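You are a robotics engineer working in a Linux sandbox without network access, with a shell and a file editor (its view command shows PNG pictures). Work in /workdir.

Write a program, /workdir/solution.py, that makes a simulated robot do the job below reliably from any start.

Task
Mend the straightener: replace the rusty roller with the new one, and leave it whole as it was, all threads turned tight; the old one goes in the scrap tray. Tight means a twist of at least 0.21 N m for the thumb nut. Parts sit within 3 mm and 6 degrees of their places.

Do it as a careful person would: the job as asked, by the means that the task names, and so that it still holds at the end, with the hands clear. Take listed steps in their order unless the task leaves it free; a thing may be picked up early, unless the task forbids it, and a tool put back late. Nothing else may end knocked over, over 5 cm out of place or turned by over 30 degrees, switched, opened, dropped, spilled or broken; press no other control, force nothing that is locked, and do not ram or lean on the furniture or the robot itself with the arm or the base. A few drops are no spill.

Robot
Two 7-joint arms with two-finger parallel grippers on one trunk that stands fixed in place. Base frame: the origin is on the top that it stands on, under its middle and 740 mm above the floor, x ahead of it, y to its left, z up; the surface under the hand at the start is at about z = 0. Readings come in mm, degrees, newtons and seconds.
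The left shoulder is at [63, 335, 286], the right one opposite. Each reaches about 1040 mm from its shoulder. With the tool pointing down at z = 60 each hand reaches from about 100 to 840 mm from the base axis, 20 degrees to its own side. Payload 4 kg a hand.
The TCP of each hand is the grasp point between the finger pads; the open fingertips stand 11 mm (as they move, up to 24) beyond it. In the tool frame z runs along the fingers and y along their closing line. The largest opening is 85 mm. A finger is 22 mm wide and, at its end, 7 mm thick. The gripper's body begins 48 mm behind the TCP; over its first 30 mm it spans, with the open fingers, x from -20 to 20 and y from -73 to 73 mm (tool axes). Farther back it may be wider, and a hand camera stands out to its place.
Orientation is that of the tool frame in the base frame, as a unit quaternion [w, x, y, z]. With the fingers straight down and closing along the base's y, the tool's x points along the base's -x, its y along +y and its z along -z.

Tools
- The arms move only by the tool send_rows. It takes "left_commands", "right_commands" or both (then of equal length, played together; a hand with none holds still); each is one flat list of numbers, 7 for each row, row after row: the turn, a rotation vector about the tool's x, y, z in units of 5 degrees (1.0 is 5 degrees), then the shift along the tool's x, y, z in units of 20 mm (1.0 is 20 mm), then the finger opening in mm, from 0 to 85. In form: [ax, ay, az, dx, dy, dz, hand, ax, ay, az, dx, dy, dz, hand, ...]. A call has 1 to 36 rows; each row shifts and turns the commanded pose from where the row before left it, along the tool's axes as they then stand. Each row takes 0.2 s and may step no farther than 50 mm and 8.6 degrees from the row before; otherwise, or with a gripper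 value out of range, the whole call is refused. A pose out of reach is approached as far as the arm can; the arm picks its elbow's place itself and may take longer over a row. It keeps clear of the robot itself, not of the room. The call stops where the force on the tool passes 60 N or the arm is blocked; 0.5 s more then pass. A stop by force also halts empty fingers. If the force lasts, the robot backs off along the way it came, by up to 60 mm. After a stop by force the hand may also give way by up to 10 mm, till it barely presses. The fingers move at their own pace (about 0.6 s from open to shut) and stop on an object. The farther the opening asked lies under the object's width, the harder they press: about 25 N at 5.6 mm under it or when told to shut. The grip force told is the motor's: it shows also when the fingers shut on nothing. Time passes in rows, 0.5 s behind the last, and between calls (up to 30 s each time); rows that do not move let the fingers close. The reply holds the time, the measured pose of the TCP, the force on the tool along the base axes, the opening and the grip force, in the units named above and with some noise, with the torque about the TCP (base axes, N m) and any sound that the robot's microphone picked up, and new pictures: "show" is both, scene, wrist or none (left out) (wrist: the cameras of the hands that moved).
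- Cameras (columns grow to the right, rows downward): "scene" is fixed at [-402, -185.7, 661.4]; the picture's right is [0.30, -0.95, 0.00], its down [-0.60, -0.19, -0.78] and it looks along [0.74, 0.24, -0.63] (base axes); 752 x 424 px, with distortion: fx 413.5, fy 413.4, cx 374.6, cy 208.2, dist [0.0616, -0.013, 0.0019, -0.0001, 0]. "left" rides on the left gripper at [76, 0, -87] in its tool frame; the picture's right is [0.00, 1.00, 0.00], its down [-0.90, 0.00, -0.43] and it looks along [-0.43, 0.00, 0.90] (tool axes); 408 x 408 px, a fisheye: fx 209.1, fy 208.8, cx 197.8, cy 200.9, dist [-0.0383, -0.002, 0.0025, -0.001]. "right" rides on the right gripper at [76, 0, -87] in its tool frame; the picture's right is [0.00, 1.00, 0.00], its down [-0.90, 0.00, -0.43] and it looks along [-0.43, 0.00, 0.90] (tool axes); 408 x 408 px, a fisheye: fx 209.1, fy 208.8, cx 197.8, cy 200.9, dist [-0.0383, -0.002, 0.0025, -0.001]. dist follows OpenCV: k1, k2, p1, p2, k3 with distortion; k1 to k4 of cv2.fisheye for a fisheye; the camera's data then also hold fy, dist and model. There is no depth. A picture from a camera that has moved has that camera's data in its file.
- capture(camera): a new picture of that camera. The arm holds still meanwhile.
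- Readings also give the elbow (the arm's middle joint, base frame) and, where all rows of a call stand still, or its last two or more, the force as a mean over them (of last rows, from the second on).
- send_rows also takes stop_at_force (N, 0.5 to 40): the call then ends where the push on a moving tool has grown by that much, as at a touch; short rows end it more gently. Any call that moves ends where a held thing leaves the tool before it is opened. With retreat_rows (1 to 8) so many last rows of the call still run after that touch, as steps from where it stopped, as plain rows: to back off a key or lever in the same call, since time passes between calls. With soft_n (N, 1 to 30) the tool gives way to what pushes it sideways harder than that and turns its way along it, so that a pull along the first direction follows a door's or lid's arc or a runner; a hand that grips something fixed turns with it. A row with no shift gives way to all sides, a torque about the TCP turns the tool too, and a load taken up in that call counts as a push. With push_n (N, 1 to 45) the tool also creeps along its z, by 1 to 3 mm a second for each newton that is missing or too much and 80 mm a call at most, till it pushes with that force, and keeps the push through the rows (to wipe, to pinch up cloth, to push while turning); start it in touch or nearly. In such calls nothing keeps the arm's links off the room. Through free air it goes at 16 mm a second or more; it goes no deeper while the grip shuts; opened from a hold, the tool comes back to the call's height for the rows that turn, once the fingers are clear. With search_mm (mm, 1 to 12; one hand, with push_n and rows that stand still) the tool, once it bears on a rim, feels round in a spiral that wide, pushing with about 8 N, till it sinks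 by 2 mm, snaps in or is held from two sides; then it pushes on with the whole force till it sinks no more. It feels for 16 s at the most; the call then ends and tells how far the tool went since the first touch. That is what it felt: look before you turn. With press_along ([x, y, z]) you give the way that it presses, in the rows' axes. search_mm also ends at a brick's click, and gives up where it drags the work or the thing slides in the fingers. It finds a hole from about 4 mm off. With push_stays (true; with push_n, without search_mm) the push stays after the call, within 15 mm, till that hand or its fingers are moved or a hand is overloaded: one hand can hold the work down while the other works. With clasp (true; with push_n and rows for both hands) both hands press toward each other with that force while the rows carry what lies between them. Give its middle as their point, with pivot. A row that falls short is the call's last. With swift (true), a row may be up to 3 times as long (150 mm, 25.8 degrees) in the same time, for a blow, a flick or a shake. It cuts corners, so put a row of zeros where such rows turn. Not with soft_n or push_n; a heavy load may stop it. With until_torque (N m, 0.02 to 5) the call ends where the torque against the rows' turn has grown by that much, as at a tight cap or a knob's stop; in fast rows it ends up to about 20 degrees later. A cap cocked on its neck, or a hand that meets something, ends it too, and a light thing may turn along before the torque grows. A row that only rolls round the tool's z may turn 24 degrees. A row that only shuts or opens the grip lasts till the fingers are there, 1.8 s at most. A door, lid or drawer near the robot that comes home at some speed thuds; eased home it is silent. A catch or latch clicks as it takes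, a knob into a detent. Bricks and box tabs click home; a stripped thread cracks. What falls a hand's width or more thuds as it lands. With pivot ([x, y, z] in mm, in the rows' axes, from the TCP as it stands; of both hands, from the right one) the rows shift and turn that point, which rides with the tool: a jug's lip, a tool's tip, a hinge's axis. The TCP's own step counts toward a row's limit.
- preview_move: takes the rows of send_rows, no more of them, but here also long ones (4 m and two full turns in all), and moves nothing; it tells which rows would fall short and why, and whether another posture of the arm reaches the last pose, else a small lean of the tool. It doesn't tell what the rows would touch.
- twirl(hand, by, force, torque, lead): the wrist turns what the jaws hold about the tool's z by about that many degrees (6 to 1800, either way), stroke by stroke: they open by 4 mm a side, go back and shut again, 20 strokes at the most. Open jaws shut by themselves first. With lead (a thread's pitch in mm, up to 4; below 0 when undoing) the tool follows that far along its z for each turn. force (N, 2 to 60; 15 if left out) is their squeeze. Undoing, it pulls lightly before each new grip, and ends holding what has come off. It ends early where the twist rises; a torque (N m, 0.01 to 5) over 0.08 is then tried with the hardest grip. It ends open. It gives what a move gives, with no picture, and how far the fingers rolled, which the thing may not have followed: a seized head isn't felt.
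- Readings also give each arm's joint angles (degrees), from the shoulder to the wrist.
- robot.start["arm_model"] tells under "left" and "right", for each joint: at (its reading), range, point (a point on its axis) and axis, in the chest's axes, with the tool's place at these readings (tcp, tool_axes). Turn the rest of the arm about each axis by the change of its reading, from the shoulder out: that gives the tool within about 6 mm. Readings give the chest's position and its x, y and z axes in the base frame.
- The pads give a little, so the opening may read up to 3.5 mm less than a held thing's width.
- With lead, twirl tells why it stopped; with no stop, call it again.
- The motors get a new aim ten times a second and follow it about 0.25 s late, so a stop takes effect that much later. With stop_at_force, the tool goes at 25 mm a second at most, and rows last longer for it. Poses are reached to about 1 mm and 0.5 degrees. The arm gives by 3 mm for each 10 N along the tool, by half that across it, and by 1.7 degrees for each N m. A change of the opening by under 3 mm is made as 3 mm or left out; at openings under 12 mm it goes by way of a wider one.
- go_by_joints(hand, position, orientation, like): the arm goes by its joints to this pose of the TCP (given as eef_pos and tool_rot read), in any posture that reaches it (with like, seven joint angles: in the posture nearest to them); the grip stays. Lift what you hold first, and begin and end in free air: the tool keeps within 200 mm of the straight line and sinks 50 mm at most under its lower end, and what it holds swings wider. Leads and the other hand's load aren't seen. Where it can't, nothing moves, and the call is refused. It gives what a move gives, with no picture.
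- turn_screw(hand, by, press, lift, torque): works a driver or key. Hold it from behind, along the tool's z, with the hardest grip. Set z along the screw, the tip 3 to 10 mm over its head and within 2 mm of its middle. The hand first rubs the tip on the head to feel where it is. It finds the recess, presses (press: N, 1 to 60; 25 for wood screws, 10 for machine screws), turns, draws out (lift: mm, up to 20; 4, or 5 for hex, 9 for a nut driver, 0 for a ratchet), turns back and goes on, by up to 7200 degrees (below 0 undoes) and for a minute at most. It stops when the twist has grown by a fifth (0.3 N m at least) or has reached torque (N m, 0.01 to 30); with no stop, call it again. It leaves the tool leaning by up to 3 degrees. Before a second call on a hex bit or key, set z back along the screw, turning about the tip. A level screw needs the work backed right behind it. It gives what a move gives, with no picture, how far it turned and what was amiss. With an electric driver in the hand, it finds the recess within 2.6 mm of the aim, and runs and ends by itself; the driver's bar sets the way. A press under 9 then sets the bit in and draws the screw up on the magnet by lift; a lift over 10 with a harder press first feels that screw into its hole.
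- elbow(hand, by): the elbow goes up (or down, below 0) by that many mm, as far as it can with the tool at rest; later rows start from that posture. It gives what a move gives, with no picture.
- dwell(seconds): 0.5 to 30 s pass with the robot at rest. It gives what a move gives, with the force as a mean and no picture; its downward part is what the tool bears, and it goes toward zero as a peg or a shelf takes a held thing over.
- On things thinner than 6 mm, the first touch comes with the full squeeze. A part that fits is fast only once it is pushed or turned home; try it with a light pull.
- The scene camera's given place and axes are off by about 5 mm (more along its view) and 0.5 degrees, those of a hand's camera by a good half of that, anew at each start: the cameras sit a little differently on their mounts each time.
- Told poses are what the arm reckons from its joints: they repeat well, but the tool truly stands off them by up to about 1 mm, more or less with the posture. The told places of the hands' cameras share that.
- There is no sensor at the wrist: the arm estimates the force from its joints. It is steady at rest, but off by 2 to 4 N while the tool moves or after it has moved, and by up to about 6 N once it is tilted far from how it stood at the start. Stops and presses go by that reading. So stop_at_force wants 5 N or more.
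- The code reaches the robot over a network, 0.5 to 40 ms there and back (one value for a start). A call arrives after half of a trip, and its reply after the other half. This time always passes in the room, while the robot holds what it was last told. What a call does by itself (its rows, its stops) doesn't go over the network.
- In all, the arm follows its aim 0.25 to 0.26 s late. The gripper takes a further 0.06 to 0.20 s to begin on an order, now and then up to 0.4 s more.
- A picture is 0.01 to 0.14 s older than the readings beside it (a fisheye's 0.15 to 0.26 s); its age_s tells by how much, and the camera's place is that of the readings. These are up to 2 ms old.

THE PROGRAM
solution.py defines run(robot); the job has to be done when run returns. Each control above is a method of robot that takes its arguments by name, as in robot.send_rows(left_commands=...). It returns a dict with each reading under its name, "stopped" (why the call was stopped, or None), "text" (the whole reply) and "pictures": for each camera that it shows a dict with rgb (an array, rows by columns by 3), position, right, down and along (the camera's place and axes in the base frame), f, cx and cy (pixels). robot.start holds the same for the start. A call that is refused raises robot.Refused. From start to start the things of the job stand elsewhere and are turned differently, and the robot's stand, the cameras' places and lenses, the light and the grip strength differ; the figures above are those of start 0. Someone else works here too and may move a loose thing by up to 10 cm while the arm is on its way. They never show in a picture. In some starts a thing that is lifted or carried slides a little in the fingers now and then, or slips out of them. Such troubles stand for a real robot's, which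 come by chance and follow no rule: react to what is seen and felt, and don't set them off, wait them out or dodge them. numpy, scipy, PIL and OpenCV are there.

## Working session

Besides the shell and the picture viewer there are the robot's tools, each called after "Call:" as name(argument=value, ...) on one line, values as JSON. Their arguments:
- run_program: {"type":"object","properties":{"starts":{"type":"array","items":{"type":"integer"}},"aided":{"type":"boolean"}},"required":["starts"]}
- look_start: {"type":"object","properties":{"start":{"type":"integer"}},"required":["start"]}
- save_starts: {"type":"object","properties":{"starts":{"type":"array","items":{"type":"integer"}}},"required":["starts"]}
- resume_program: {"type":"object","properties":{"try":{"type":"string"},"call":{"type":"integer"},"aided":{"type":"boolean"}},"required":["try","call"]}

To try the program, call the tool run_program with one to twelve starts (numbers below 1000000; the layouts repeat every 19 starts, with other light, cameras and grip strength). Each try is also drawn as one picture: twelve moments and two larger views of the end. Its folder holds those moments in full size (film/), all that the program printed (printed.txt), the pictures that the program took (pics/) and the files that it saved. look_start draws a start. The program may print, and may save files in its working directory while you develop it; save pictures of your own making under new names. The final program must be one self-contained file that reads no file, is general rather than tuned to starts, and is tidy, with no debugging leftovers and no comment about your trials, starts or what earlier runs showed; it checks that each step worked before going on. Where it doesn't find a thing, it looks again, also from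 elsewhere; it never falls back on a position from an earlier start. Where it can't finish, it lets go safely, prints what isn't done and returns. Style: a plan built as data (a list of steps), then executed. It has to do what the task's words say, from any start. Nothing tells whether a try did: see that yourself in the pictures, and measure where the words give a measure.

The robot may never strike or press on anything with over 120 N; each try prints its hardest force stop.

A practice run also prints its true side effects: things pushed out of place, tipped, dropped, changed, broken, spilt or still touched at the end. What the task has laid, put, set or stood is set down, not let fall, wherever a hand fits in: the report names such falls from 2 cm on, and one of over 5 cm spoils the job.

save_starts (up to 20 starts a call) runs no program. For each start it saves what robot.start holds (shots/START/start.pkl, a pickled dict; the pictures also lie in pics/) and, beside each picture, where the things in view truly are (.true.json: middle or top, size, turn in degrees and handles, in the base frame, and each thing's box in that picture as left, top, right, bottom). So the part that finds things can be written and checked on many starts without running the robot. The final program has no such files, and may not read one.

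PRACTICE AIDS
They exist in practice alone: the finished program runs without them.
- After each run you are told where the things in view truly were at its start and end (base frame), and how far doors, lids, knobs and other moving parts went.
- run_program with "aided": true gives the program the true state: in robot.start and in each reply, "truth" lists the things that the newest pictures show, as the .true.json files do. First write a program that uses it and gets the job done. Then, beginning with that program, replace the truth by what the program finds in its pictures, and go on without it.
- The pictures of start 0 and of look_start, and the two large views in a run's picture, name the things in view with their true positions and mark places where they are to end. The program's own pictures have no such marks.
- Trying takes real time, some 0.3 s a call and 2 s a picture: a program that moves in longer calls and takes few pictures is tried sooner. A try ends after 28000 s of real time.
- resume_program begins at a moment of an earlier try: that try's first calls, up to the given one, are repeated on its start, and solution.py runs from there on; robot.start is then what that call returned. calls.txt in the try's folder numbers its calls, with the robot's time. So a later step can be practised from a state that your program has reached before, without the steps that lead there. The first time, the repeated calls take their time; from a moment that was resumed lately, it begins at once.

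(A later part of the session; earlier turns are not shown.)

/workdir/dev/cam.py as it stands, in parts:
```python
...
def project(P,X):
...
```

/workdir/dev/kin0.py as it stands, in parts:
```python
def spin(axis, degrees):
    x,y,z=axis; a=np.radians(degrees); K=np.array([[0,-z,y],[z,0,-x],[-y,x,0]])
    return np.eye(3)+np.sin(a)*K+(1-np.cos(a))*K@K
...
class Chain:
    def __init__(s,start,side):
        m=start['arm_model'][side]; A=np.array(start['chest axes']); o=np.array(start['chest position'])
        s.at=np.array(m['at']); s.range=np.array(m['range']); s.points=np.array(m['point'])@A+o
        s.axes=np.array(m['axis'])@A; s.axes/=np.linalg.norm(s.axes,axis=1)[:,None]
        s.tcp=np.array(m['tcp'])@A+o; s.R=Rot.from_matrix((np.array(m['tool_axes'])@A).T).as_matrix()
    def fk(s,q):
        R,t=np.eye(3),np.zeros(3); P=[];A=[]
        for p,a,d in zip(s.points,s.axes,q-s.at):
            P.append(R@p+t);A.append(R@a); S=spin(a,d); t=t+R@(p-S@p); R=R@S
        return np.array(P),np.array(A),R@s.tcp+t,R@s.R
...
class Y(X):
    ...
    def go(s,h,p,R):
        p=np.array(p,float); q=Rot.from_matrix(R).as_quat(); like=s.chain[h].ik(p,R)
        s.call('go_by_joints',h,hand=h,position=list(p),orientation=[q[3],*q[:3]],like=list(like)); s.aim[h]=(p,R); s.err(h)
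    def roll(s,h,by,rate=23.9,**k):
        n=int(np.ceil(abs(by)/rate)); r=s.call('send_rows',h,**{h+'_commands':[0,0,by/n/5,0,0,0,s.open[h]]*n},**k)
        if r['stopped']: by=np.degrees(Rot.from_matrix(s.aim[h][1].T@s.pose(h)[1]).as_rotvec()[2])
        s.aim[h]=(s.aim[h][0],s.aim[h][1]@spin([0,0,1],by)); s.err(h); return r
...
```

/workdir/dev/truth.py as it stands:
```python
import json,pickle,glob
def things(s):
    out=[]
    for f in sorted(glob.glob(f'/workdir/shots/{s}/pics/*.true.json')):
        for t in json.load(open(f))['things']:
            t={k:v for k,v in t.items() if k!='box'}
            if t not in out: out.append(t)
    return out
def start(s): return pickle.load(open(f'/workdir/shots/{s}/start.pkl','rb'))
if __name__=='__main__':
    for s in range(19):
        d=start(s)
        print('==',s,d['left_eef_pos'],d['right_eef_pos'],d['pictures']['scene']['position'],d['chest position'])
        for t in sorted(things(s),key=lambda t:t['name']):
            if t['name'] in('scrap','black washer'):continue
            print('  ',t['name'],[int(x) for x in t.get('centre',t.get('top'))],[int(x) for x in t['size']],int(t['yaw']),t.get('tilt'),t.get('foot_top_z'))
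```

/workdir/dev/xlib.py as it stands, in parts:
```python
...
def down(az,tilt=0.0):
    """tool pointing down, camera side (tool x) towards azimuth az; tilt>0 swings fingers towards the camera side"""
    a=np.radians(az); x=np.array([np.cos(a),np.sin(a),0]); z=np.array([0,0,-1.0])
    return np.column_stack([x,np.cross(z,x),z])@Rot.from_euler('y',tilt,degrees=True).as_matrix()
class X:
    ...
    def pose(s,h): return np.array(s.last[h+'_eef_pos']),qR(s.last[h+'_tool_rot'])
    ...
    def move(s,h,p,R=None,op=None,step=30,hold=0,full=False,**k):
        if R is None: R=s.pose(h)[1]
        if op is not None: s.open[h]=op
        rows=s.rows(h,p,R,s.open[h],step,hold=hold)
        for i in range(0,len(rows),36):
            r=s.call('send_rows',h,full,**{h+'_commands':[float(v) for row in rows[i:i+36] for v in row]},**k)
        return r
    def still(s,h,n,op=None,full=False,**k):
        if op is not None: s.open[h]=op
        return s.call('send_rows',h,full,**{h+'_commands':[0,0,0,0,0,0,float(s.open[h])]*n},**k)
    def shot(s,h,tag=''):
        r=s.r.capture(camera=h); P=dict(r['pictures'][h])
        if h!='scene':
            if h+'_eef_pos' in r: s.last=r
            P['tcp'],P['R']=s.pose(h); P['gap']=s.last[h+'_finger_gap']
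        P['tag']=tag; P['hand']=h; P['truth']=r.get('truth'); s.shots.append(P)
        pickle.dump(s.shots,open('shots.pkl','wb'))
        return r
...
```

View /workdir/dev/v.png

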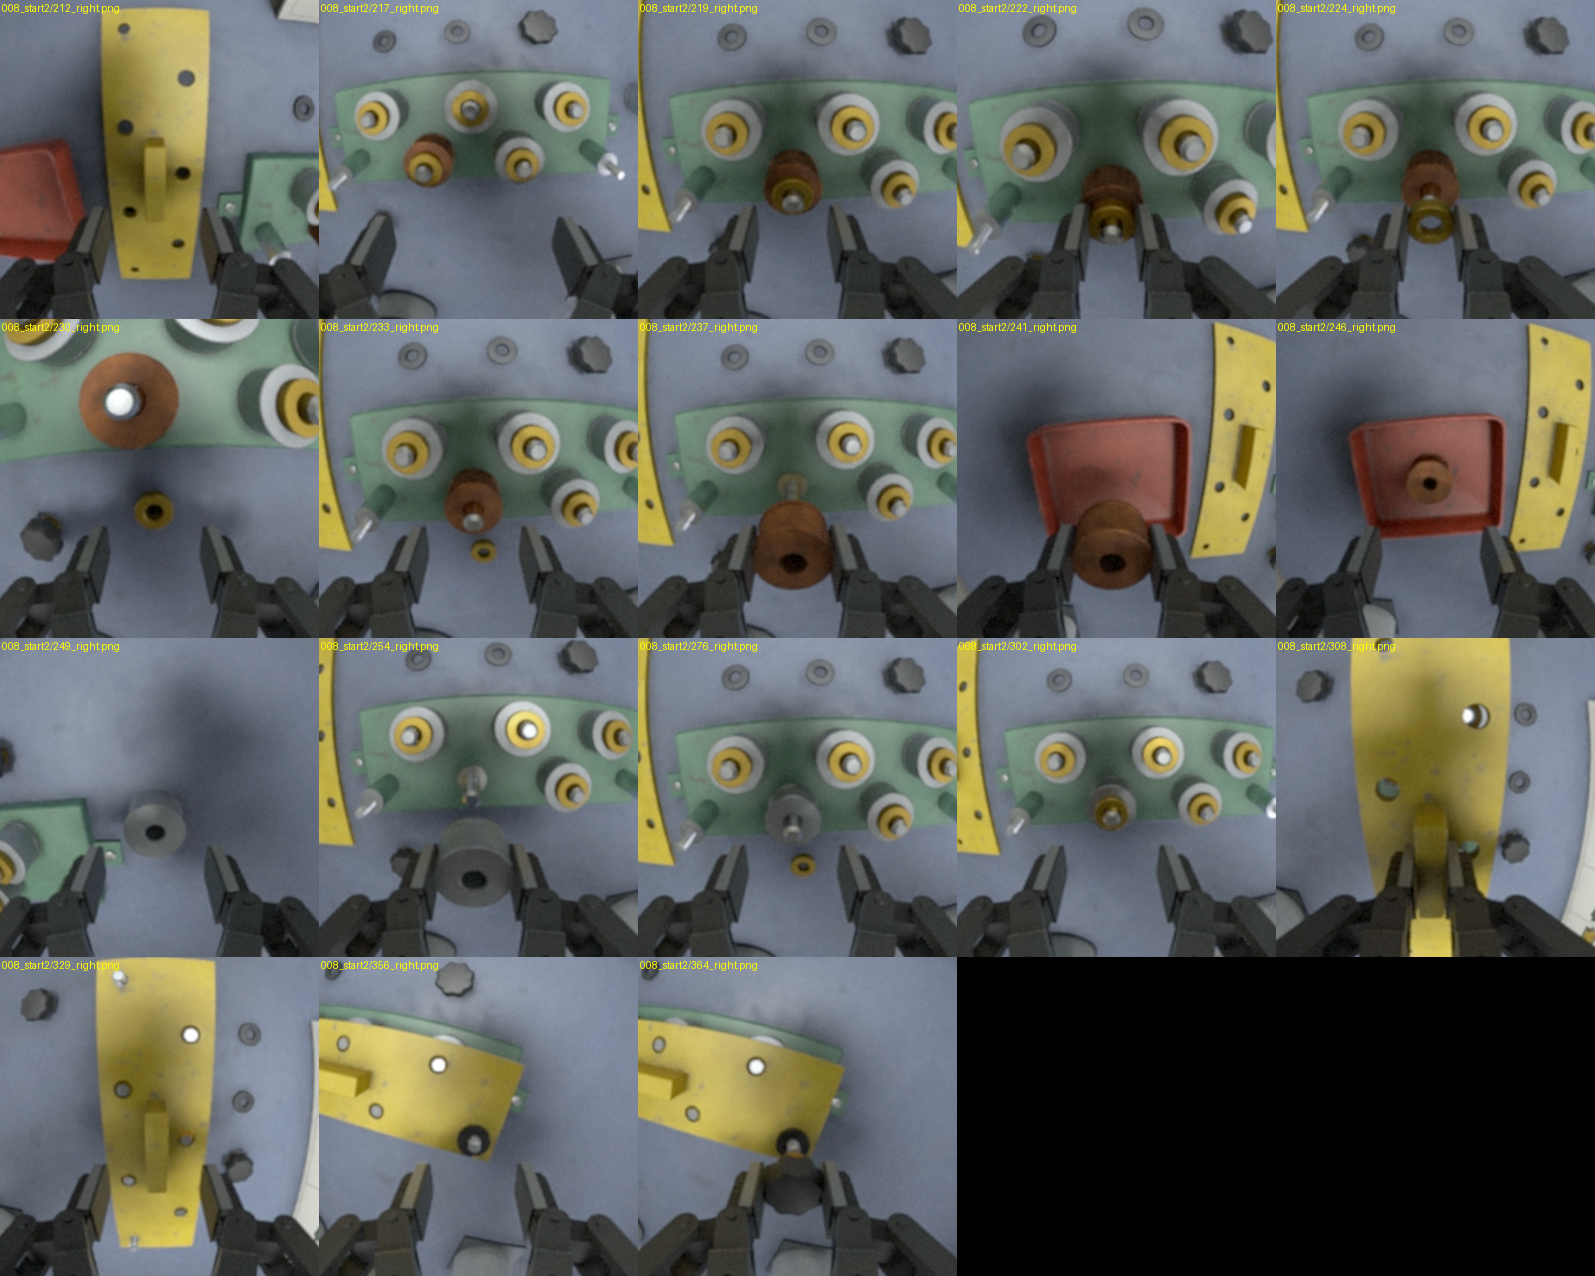

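```bash
cd /workdir; cat > dev/e6.py <<'E'
def run(robot):
    x=Y(robot); h='right'; x.open[h]=26
    c=np.array([313.9,-117.9,-5.4]); yaw=-87.2
    a=np.radians(yaw); F=np.array([[np.cos(a),-np.sin(a),0],[np.sin(a),np.cos(a),0],[0,0,1]])
    W=lambda *p:c+F@np.array(p,float)
    x.quiet=1
    def st(tag):
        r=x.last; p,R=x.pose(h); print(tag,np.round(F.T@(p-W(112,-22,0)),1),'az %.1f'%np.degrees(np.arctan2(R[1,0],R[0,0])),r['right_force'],r['right_ft_torque'][2],r['right_finger_gap'],(r['stopped'] or '')[:130],r['text'].split(']]')[-1][:0],[k for k in r if 'sound' in k or 'hear' in k])
    x.z(h,130); x.go(h,W(112,-22,130),down(20)); x.roll(h,-100); x.shot(h,'nut held')
    x.move(h,W(112,-22,120),hold=1); x.move(h,W(112,-22,112),step=1.5,hold=1); st('set')
    for i in range(14):
        r=x.roll(h,200,rate=15,until_torque=0.35); st('roll')
        if r['stopped']: break
        z=x.pose(h)[0][2]
        if i<3:
            x.z(h,z+3); st('  pull')
            if x.pose(h)[0][2]>z+2: x.roll(h,-200); x.z(h,z-2); continue
        x.z(h,z); x.still(h,1,op=44); x.roll(h,-200); x.still(h,1,op=26); x.z(h,z-1.5)
    print(r['text'].split(']]')[-1])
    for i in range(14):
        r=x.roll(h,4 if i<6 else 15,rate=2); st('more'); print(r['text'].split(']]')[-1].strip(),end='')
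    x.shot(h,'tight')
E
cat dev/xlib.py dev/kin0.py dev/e6.py > solution.py
```

```text
(no output)
```

Call:
resume_program(try="008_start2", call=351, aided=true)

```text
start 2: the program ran to its end; ended at 818 s after 85 calls; force stops 0; side effects: st nut1 is still touched; picture: runs/009_start2/film.png
truly, at the start (base frame, mm): roller middle [332.0, -43.0, 30.0], turned -87.0 degrees; roller middle [336.0, -117.0, 30.0], turned -87.0 degrees; roller middle [339.0, -191.0, 30.0], turned -87.0 degrees; roller middle [355.0, -301.0, 10.0], turned 136.0 degrees; roller middle [293.0, -156.0, 30.0], turned -87.0 degrees; bridge plate middle [314.0, -118.0, 71.0], turned -87.0 degrees; black washer middle [286.0, -7.0, 65.0], turned -87.0 degrees; black washer middle [297.0, -231.0, 65.0], turned -87.0 degrees; thumb nut middle [286.0, -7.0, 81.0], turned -87.0 degrees; thumb nut middle [297.0, -231.0, 83.0], turned 127.0 degrees; rusty roller middle [290.0, -82.0, 30.0], turned -87.0 degrees; scrap top [311.0, 226.0, -1.0], turned -85.0 degrees; leaflet middle [615.0, -184.0, 127.0], turned -77.0 degrees; scrap tray middle [311.0, 226.0, 12.0], turned -85.0 degrees
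truly, at the end (base frame, mm): roller middle [332.0, -43.0, 30.0], turned -87.0 degrees; roller middle [336.0, -117.0, 30.0], turned -87.0 degrees; roller middle [290.0, -82.0, 30.0], turned 136.0 degrees; roller middle [293.0, -156.0, 30.0], turned -87.0 degrees; bridge plate middle [313.0, -117.0, 71.0], turned -87.0 degrees; black washer middle [400.0, -33.0, -3.0], turned -87.0 degrees; black washer middle [297.0, -230.0, 65.0], turned -115.0 degrees; thumb nut middle [199.0, -10.0, 8.0], turned -25.0 degrees; thumb nut middle [297.0, -231.0, 81.0], turned -111.0 degrees; rusty roller middle [310.0, 227.0, 14.0], turned -87.0 degrees; scrap top [311.0, 226.0, -1.0], turned -85.0 degrees; leaflet middle [615.0, -184.0, 127.0], turned -77.0 degrees
set [ -0.6  -0.5 115.1] az 119.9 [-3.3, 0.9, 7.0] -0.02 32.0   []
roll [  0.6   0.2 114.4] az -80.2 [-0.9, -2.4, 5.9] 0.04 32.0   []
  pull [  0.6   0.2 114.5] az -80.0 [1.7, -3.0, -10.0] -0.02 32.0   []
roll [ -0.3   0.  114.4] az -79.9 [-2.7, 1.4, 3.9] 0.02 32.8   []
  pull [ -0.3   0.  114.5] az -80.0 [-0.8, 2.4, -8.3] 0.0 32.8   []
roll [ -0.5  -0.2 114.6] az -80.1 [-2.8, -0.7, 4.1] 0.05 32.8   []
  pull [ -0.5  -0.2 114.6] az -80.1 [-0.9, 0.6, -8.5] 0.04 32.8   []
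roll [ -0.7  -0.3 114.1] az -80.3 [-4.2, -1.0, 4.9] -0.03 32.0   []
roll [-5.00e-01 -1.00e-01  1.14e+02] az -80.2 [-3.0, -1.1, 0.3] 0.14 32.8   []
roll [ -0.7  -0.3 113.7] az -80.3 [-4.1, -0.5, 4.3] 0.08 32.8   []
roll [ -0.8  -0.2 113.1] az -80.5 [-3.0, -2.4, 3.4] -0.15 32.0   []
roll [ -0.7  -0.3 112.9] az -80.8 [-2.7, 0.0, 2.5] -0.03 32.8   []
roll [ -0.7  -0.2 112.7] az -80.6 [-3.1, 0.6, 4.1] -0.1 32.8   []
roll [-6.000e-01 -1.000e-01  1.121e+02] az -80.8 [-2.9, -1.3, 3.3] 0.02 32.0   []
roll [ -0.4  -0.2 111.9] az -54.3 [-3.0, -2.0, 0.0] -0.26 32.8 stopped in row 14 (right hand): the torque grew by the amount asked; the commanded pose is now the measured one  []

stopped in row 14 (right hand): the torque grew by the amount asked; the commanded pose is now the measured one
more [ -0.3  -0.3 112.2] az -56.7 [3.9, 2.5, -3.1] 0.45 32.8   []
more [ -0.3  -0.2 112.1] az -60.4 [4.4, 1.7, -3.2] 0.49 32.8   []
more [ -0.4  -0.2 112. ] az -64.2 [-3.2, -1.0, 0.7] 0.72 32.8   []
more [-2.000e-01 -1.000e-01  1.119e+02] az -67.9 [-0.5, -0.6, -0.8] 0.79 32.8   []
more [-2.000e-01 -1.000e-01  1.117e+02] az -71.8 [-4.4, -2.9, 8.6] 0.92 32.8   []
more [-1.000e-01  0.000e+00  1.113e+02] az -75.7 [3.8, -1.7, -1.6] 0.64 32.8   []
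more [-1.00e-01  0.00e+00  1.11e+02] az -90.1 [2.0, -1.2, -0.1] 1.12 32.8   []
more [-1.00e-01  0.00e+00  1.11e+02] az -105.5 [0.6, 0.2, 0.2] 1.18 32.4   []
more [ -0.4   0.2 111. ] az -119.3 [2.5, -1.5, 0.4] 1.79 32.4   []
more [ -0.4   0.3 110.9] az -134.7 [1.7, -1.2, -0.8] 1.78 32.8   []
more [-1.00e-01  3.00e-01  1.11e+02] az -150.5 [1.4, -2.2, -0.8] 1.07 32.0   []
more [ -0.3   1.  111.1] az -164.7 [4.5, -1.5, 0.3] 1.65 32.8   []
more [1.000e-01 6.000e-01 1.112e+02] az 179.2 [5.0, -0.7, -1.5] 1.05 32.4   []
more [-1.000e-01  1.000e-01  1.112e+02] az 165.9 [3.3, -2.6, -0.8] 1.48 32.8   []
```

```bash
cd /workdir; R=$(ls -d runs/*|tail -1); echo $R; cut -c1-200 $R/printed.txt | head -22
```

```text
runs/009_start2
set [ -0.6  -0.5 115.1] az 119.9 [-3.3, 0.9, 7.0] -0.02 32.0   []
roll [  0.6   0.2 114.4] az -80.2 [-0.9, -2.4, 5.9] 0.04 32.0   []
  pull [  0.6   0.2 114.5] az -80.0 [1.7, -3.0, -10.0] -0.02 32.0   []
roll [ -0.3   0.  114.4] az -79.9 [-2.7, 1.4, 3.9] 0.02 32.8   []
  pull [ -0.3   0.  114.5] az -80.0 [-0.8, 2.4, -8.3] 0.0 32.8   []
roll [ -0.5  -0.2 114.6] az -80.1 [-2.8, -0.7, 4.1] 0.05 32.8   []
  pull [ -0.5  -0.2 114.6] az -80.1 [-0.9, 0.6, -8.5] 0.04 32.8   []
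roll [ -0.7  -0.3 114.1] az -80.3 [-4.2, -1.0, 4.9] -0.03 32.0   []
roll [-5.00e-01 -1.00e-01  1.14e+02] az -80.2 [-3.0, -1.1, 0.3] 0.14 32.8   []
roll [ -0.7  -0.3 113.7] az -80.3 [-4.1, -0.5, 4.3] 0.08 32.8   []
roll [ -0.8  -0.2 113.1] az -80.5 [-3.0, -2.4, 3.4] -0.15 32.0   []
roll [ -0.7  -0.3 112.9] az -80.8 [-2.7, 0.0, 2.5] -0.03 32.8   []
roll [ -0.7  -0.2 112.7] az -80.6 [-3.1, 0.6, 4.1] -0.1 32.8   []
roll [-6.000e-01 -1.000e-01  1.121e+02] az -80.8 [-2.9, -1.3, 3.3] 0.02 32.0   []
roll [ -0.4  -0.2 111.9] az -54.3 [-3.0, -2.0, 0.0] -0.26 32.8 stopped in row 14 (right hand): the torque grew by the amount asked; the commanded pose is now the measured one  []

stopped in row 14 (right hand): the torque grew by the amount asked; the commanded pose is now the measured one
more [ -0.3  -0.3 112.2] az -56.7 [3.9, 2.5, -3.1] 0.45 32.8   []
more [ -0.3  -0.2 112.1] az -60.4 [4.4, 1.7, -3.2] 0.49 32.8   []
more [ -0.4  -0.2 112. ] az -64.2 [-3.2, -1.0, 0.7] 0.72 32.8   []
more [-2.000e-01 -1.000e-01  1.119e+02] az -67.9 [-0.5, -0.6, -0.8] 0.79 32.8   []
more [-2.000e-01 -1.000e-01  1.117e+02] az -71.8 [-4.4, -2.9, 8.6] 0.92 32.8   []
```

```bash
cd /workdir/dev; cat > col.py <<'E'
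from truth import *; from cam import *; import cv2
tiles=[]
def allthings(s):
    T=things(s%19)
    for t in things(s%19+19):
        if not any(t['name']==u['name'] and np.linalg.norm(np.subtract(t.get('centre',t.get('top')),u.get('centre',u.get('top'))))<5 for u in T): T.append(t)
    return T
if __name__=='__main__':
  for s in range(0,38):
    d=start(s)
    for cam in ('left','right')[s%2:s%2+1]:
        P=d['pictures'][cam]; tiles.append(cv2.resize(P['rgb'],(204,204),interpolation=cv2.INTER_AREA))
  tiles+=[tiles[0]*0]*2
  cv2.imwrite('v.png',np.vstack([np.hstack(tiles[i:i+8]) for i in range(0,40,8)])[...,::-1])
  S={}
  for s in range(38):
    d=start(s);T=allthings(s); pl=[t for t in T if t['name']=='bridge plate'][0]; z0=pl['foot_top_z'][0]-60
    def W(t,pts):
        a=np.radians(t['yaw']); F=np.array([[np.cos(a),-np.sin(a),0],[np.sin(a),np.cos(a),0],[0,0,1]]); return np.array([*t['centre'][:2],z0])+np.array(pts,float)@F.T
    lf=[t for t in T if t['name']=='leaflet'][0]
    pts={'plate':W(pl,[(x,0,68) for x in(-90,-70,-60,60,70,90)]),'table':W(pl,[(x,y,0) for x in(-100,-50,0,50,100) for y in (-90,100)]),'paper':W(lf,[(x,-96+.45*l,.89*l) for x in(-200,-150,-100,0,100,150,200) for l in(20,130,150)])}
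    for t in T:
        if t['name']=='scrap tray': pts['tray']=W(t,[(x,y,10) for x in(-15,15) for y in(-10,10)])
        if t['name']=='roller' and t['centre'][2]<z0+25: pts['roller']=W(t,[(13,0,30),(-13,0,30),(0,13,30),(0,-13,30)])
    for cam,P in d['pictures'].items():
        im=cv2.GaussianBlur(P['rgb'].astype(float),(0,0),1); row={}
        for k,X in pts.items():
            uv=project(P,X); ok=(uv>3).all(1)&(uv<np.array(im.shape[1::-1])-3).all(1)
            if cam!='scene': ok&=(np.hypot(*(uv-204).T)<205)&(uv[:,1]<230)
            if ok.mean()>.6: row[k]=np.median(im[uv[ok,1].round().astype(int),uv[ok,0].round().astype(int)],0)
        if cam!='scene': row['grip']=np.median(im[360:390,180:215].reshape(-1,3),0)
        for k,c in row.items():
            l=np.log(c+4); S.setdefault((cam=='scene',k),[]).append([l[0]-l[1],l[2]-l[1],l[2]-l[0],c[1]])
            if 'table' in row and k!='table': l=l-np.log(row['table']+4); S.setdefault((cam=='scene',k+'-table'),[]).append([l[0]-l[1],l[2]-l[1],l[2]-l[0],l[1]])
  np.set_printoptions(suppress=True,linewidth=200,precision=2)
  for k in sorted(S): print(k,len(S[k]),*np.percentile(S[k],[0,10,50,90,100],axis=0).T)
E
python3 col.py
```

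```text
(False, 'grip') 76 [-0.16 -0.07  0.03  0.09  0.19] [-0.21 -0.11 -0.03  0.05  0.18] [-0.33 -0.17 -0.06  0.08  0.22] [ 6.5  10.64 17.23 23.17 29.3 ]
(False, 'grip-table') 64 [-0.04  0.04  0.14  0.18  0.21] [-0.25 -0.2  -0.11 -0.01  0.37] [-0.41 -0.34 -0.26 -0.08  0.37] [-2.33 -2.01 -1.76 -1.5  -1.36]
(False, 'paper') 55 [-0.11 -0.05  0.02  0.08  0.16] [-0.15 -0.11 -0.06 -0.    0.07] [-0.23 -0.15 -0.08 -0.02  0.07] [ 99.07 118.75 147.97 173.9  207.5 ]
(False, 'paper-table') 46 [0.03 0.09 0.14 0.2  0.22] [-0.25 -0.22 -0.17 -0.1   0.09] [-0.38 -0.37 -0.31 -0.22  0.05] [-0.12  0.05  0.25  0.39  0.5 ]
(False, 'plate') 60 [0.06 0.12 0.18 0.24 0.33] [-1.22 -1.11 -0.84 -0.64 -0.54] [-1.48 -1.31 -1.   -0.83 -0.68] [132.   149.37 169.51 198.7  215.28]
(False, 'plate-table') 59 [0.11 0.22 0.28 0.36 0.4 ] [-1.24 -1.13 -0.91 -0.7  -0.58] [-1.58 -1.44 -1.18 -0.99 -0.7 ] [0.2  0.26 0.35 0.51 0.56]
(False, 'roller') 44 [-0.13 -0.08 -0.01  0.04  0.08] [-0.05 -0.03  0.01  0.07  0.15] [-0.06 -0.04  0.03  0.09  0.17] [ 75.21 107.88 126.72 180.7  231.77]
(False, 'roller-table') 40 [-0.07  0.03  0.08  0.13  0.16] [-0.16 -0.14 -0.08  0.04  0.4 ] [-0.26 -0.23 -0.17  0.05  0.47] [-0.45 -0.1   0.06  0.35  0.7 ]
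(False, 'table') 64 [-0.32 -0.17 -0.1  -0.03  0.06] [-0.45 -0.04  0.09  0.19  0.24] [-0.5   0.06  0.21  0.28  0.45] [ 78.2  100.51 119.34 142.41 160.77]
(False, 'tray') 38 [0.37 0.45 0.67 0.77 0.97] [-0.25 -0.2  -0.12  0.01  0.06] [-1.03 -0.92 -0.79 -0.53 -0.4 ] [26.63 45.63 56.97 86.37 93.87]
(False, 'tray-table') 32 [0.56 0.64 0.77 0.84 0.96] [-0.42 -0.33 -0.2  -0.11 -0.05] [-1.22 -1.14 -0.98 -0.8  -0.61] [-1.15 -1.   -0.69 -0.46 -0.12]
(True, 'paper') 38 [-0.07 -0.04  0.01  0.09  0.14] [-0.14 -0.12 -0.05 -0.02  0.05] [-0.2  -0.15 -0.08  0.01  0.03] [106.51 126.66 146.49 163.09 175.93]
(True, 'paper-table') 38 [0.04 0.09 0.14 0.2  0.25] [-0.27 -0.22 -0.15 -0.04  0.16] [-0.42 -0.39 -0.3  -0.15 -0.04] [-0.05  0.09  0.29  0.42  0.9 ]
(True, 'plate') 38 [0.01 0.09 0.17 0.24 0.35] [-1.42 -1.03 -0.88 -0.65 -0.08] [-1.55 -1.21 -1.05 -0.84 -0.09] [ 40.   108.67 155.41 188.75 213.98]
(True, 'plate-table') 38 [0.05 0.23 0.31 0.37 0.4 ] [-1.54 -1.15 -0.97 -0.7  -0.17] [-1.87 -1.48 -1.27 -0.98 -0.21] [-0.61  0.03  0.35  0.5   0.71]
(True, 'roller') 38 [-0.21 -0.13 -0.03  0.04  0.13] [-0.25 -0.06  0.02  0.07  0.1 ] [-0.38 -0.05  0.04  0.17  0.3 ] [ 62.09  87.8  113.88 149.67 215.93]
(True, 'roller-table') 38 [-0.18  0.05  0.09  0.16  0.23] [-0.2  -0.16 -0.07  0.01  0.23] [-0.39 -0.29 -0.16 -0.03  0.12] [-0.47 -0.27  0.01  0.43  0.53]
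(True, 'table') 38 [-0.24 -0.2  -0.14 -0.02  0.04] [-0.22 -0.03  0.09  0.17  0.28] [-0.12  0.02  0.22  0.33  0.35] [ 52.98  91.59 109.88 135.83 149.52]
(True, 'tray') 26 [-0.    0.52  0.67  0.82  1.07] [-0.33 -0.19 -0.11  0.04  0.22] [-1.08 -0.96 -0.79 -0.52  0.23] [28.91 38.62 51.09 62.71 75.29]
(True, 'tray-table') 26 [-0.01  0.63  0.82  0.92  1.18] [-0.49 -0.36 -0.19  0.06  0.21] [-1.3  -1.19 -1.04 -0.73  0.2 ] [-1.19 -0.98 -0.7  -0.49 -0.26]
```

View /workdir/dev/v.png

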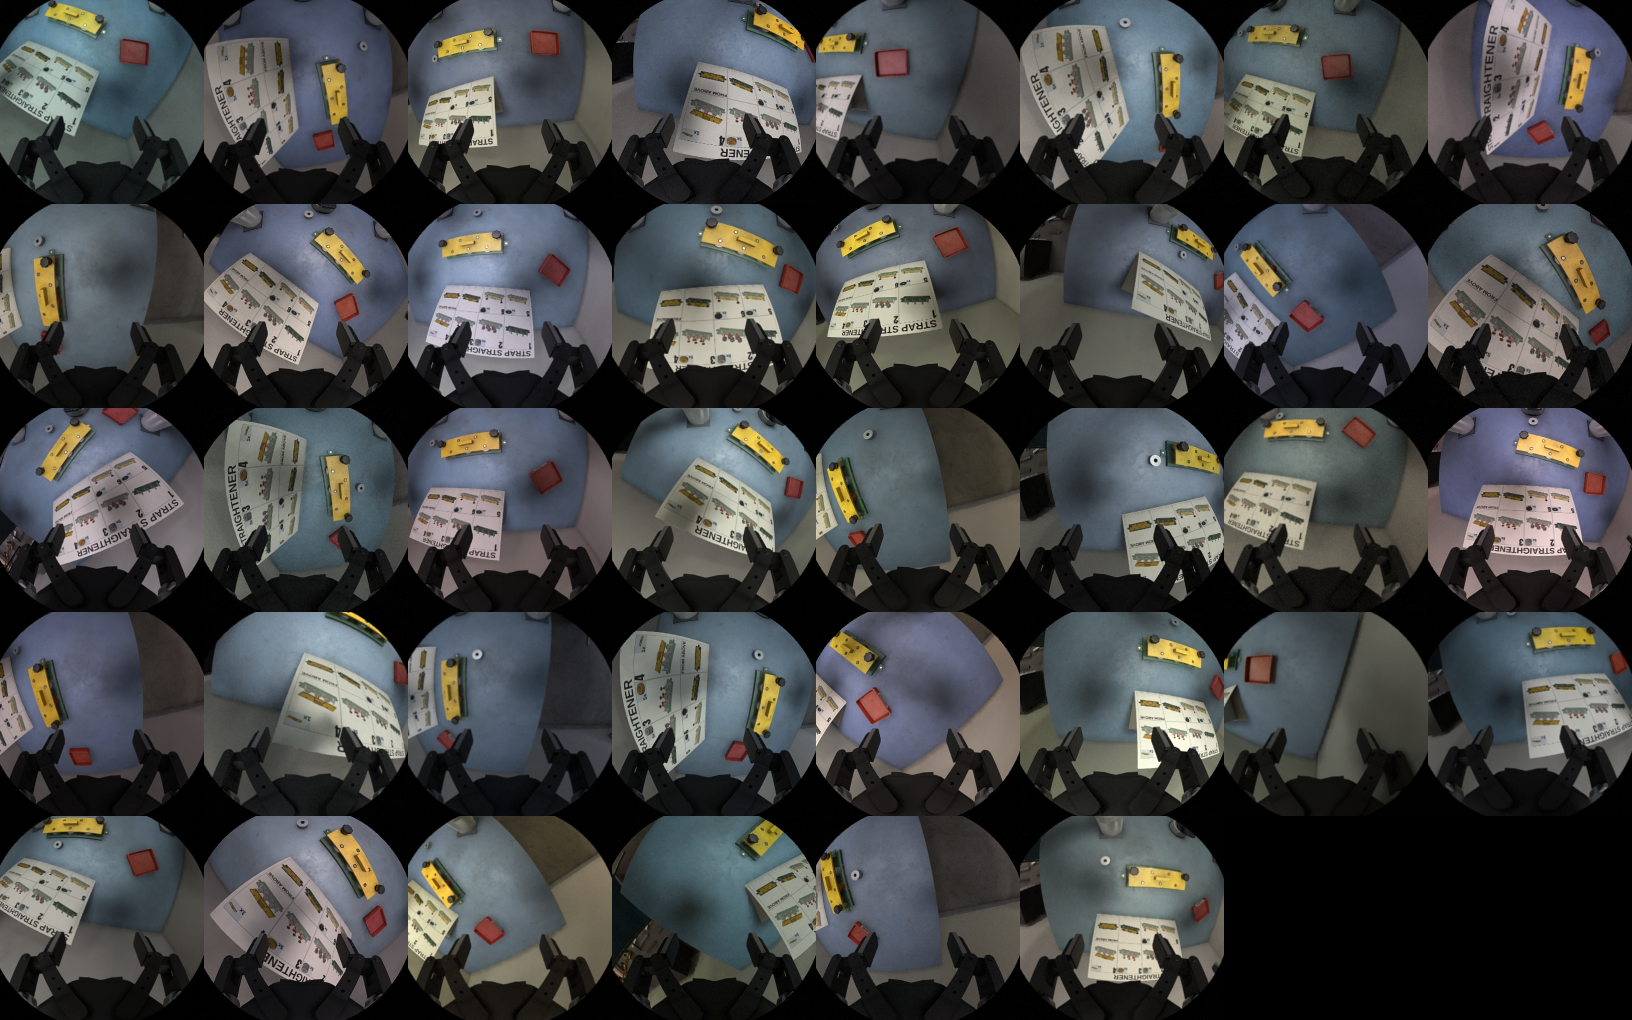

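```bash
cd /workdir/dev; cat > maps.py <<'E'
from col import *
xs,ys=np.meshgrid(np.arange(1100,-500,-5),np.arange(800,-800,-5),indexing='ij'); X=np.stack([xs,ys,0*xs-5],-1)
tiles=[]
px=lambda p:(int((800-p[1])/5),int((1100-p[0])/5))
for s in range(19):
    L=[];B=[]
    for k in(s,s+19):
        for cam,P in start(k)['pictures'].items():
            uv=project(P,X).astype(np.float32); im=cv2.remap(P['rgb'],uv[...,0],uv[...,1],1).astype(float)
            im[((X-P['position'])@P['along'])<50]=0
            l=np.log(cv2.GaussianBlur(im,(0,0),1)+10); b=l[...,2]-l[...,0]; ok=im.sum(-1)>120
            m=np.percentile(b[ok],85); ref=np.median(im[ok&(b>m)],0); L.append(im/ref*[100,120,150]); B.append(np.where(ok,b-m,-9))
    i=np.argmax(B,0); im=np.take_along_axis(np.array(L),i[None,...,None],0)[0].clip(0,255).astype(np.uint8).copy()
    for t in allthings(s):
        if t['name'] in('leaflet','bridge plate','scrap tray') or (t['name']=='roller' and t['centre'][2]<20):
            b=cv2.boxPoints((t['centre'][:2],t['size'][:2],t['yaw'])); cv2.polylines(im,[np.array([px(p) for p in b])],True,(255,255,0),1)
    for c in((60,330),(60,-330),(0,0)): cv2.circle(im,px(c),10,(255,0,0),-1)
    for c in((60,330),(60,-330)): cv2.circle(im,px(c),50,(255,0,0),1); cv2.circle(im,px(c),144,(255,128,0),1)
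    cv2.putText(im,str(s),(5,20),0,.7,(255,255,255),2); tiles.append(im)
tiles.append(im*0)
cv2.imwrite('v.png',np.vstack([np.hstack(tiles[i:i+5]) for i in range(0,20,5)])[...,::-1])
E
python3 maps.py
cat > gm.py <<'E'
from col import *
exec(open('xlib.py').read()); exec(open('kin0.py').read())
import itertools
def box(c,h,R=np.eye(3)): return np.array(c)+(np.array(list(itertools.product((-1,1),repeat=3)))*h)@R.T
def cyl(a,b,r):
    a,b=np.array(a,float),np.array(b,float); d=(b-a)/np.linalg.norm(b-a); u=np.cross(d,[.3,.5,.8]);u/=np.linalg.norm(u);v=np.cross(d,u); t=np.linspace(0,6.28,24)[:,None]
    c=r*(np.cos(t)*u+np.sin(t)*v); return np.vstack([a+c,b+c])
G=[box((0,s*46.2,-8),(11,3.7,19)) for s in(1,-1)]+[box((0,s*58,-35),(15,15.5,12.5)) for s in(1,-1)]+[box((0,0,-70),(20,73,22)),cyl((0,0,-142),(0,0,-68),39),cyl((0,0,-142),(0,0,-309),37),box((40,0,-158),(35,47,13)),box((83,0,-101),(16,16,16),spin([0,1,0],-25.5))]
tiles=[]
for s,h in((2,'right'),(5,'left'),(12,'right'),(1,'left'),(6,'right'),(13,'right')):
    d=start(s);P=d['pictures']['scene']; k=2 if s in(2,5,12) else 1.25; im=cv2.resize((255*(P['rgb']/255.)**.6).astype(np.uint8),None,fx=k,fy=k,interpolation=cv2.INTER_CUBIC)
    J,A,t,R=Chain(d,h).fk(np.array(d[h+'_joint angles']))
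    S=[t+g@R.T for g in G]+[cyl([*J[0][:2],0],[*J[0][:2],286],47),cyl(J[1],J[3],47),cyl(J[3],J[5],42)]+[cyl(J[i]-A[i]*w,J[i]+A[i]*w,r) for i,w,r in((1,70,47),(3,70,47),(5,55,37))]
    for g in S: cv2.polylines(im,[cv2.convexHull(np.int32(project(P,g)*k+.5))],True,(255,0,0),1)
    c=(project(P,t+[0,0,100])*k).astype(int) if k==2 else np.array([int(project(P,J[1])[0]*k),265]); im=cv2.copyMakeBorder(im,400,400,400,400,0)
    tiles.append(im[c[1]+135:c[1]+665,c[0]+150:c[0]+650])
cv2.imwrite('v2.png',np.vstack([np.hstack(tiles[:3]),np.hstack(tiles[3:])])[...,::-1])
E
python3 gm.py
```

```text
(no output)
```

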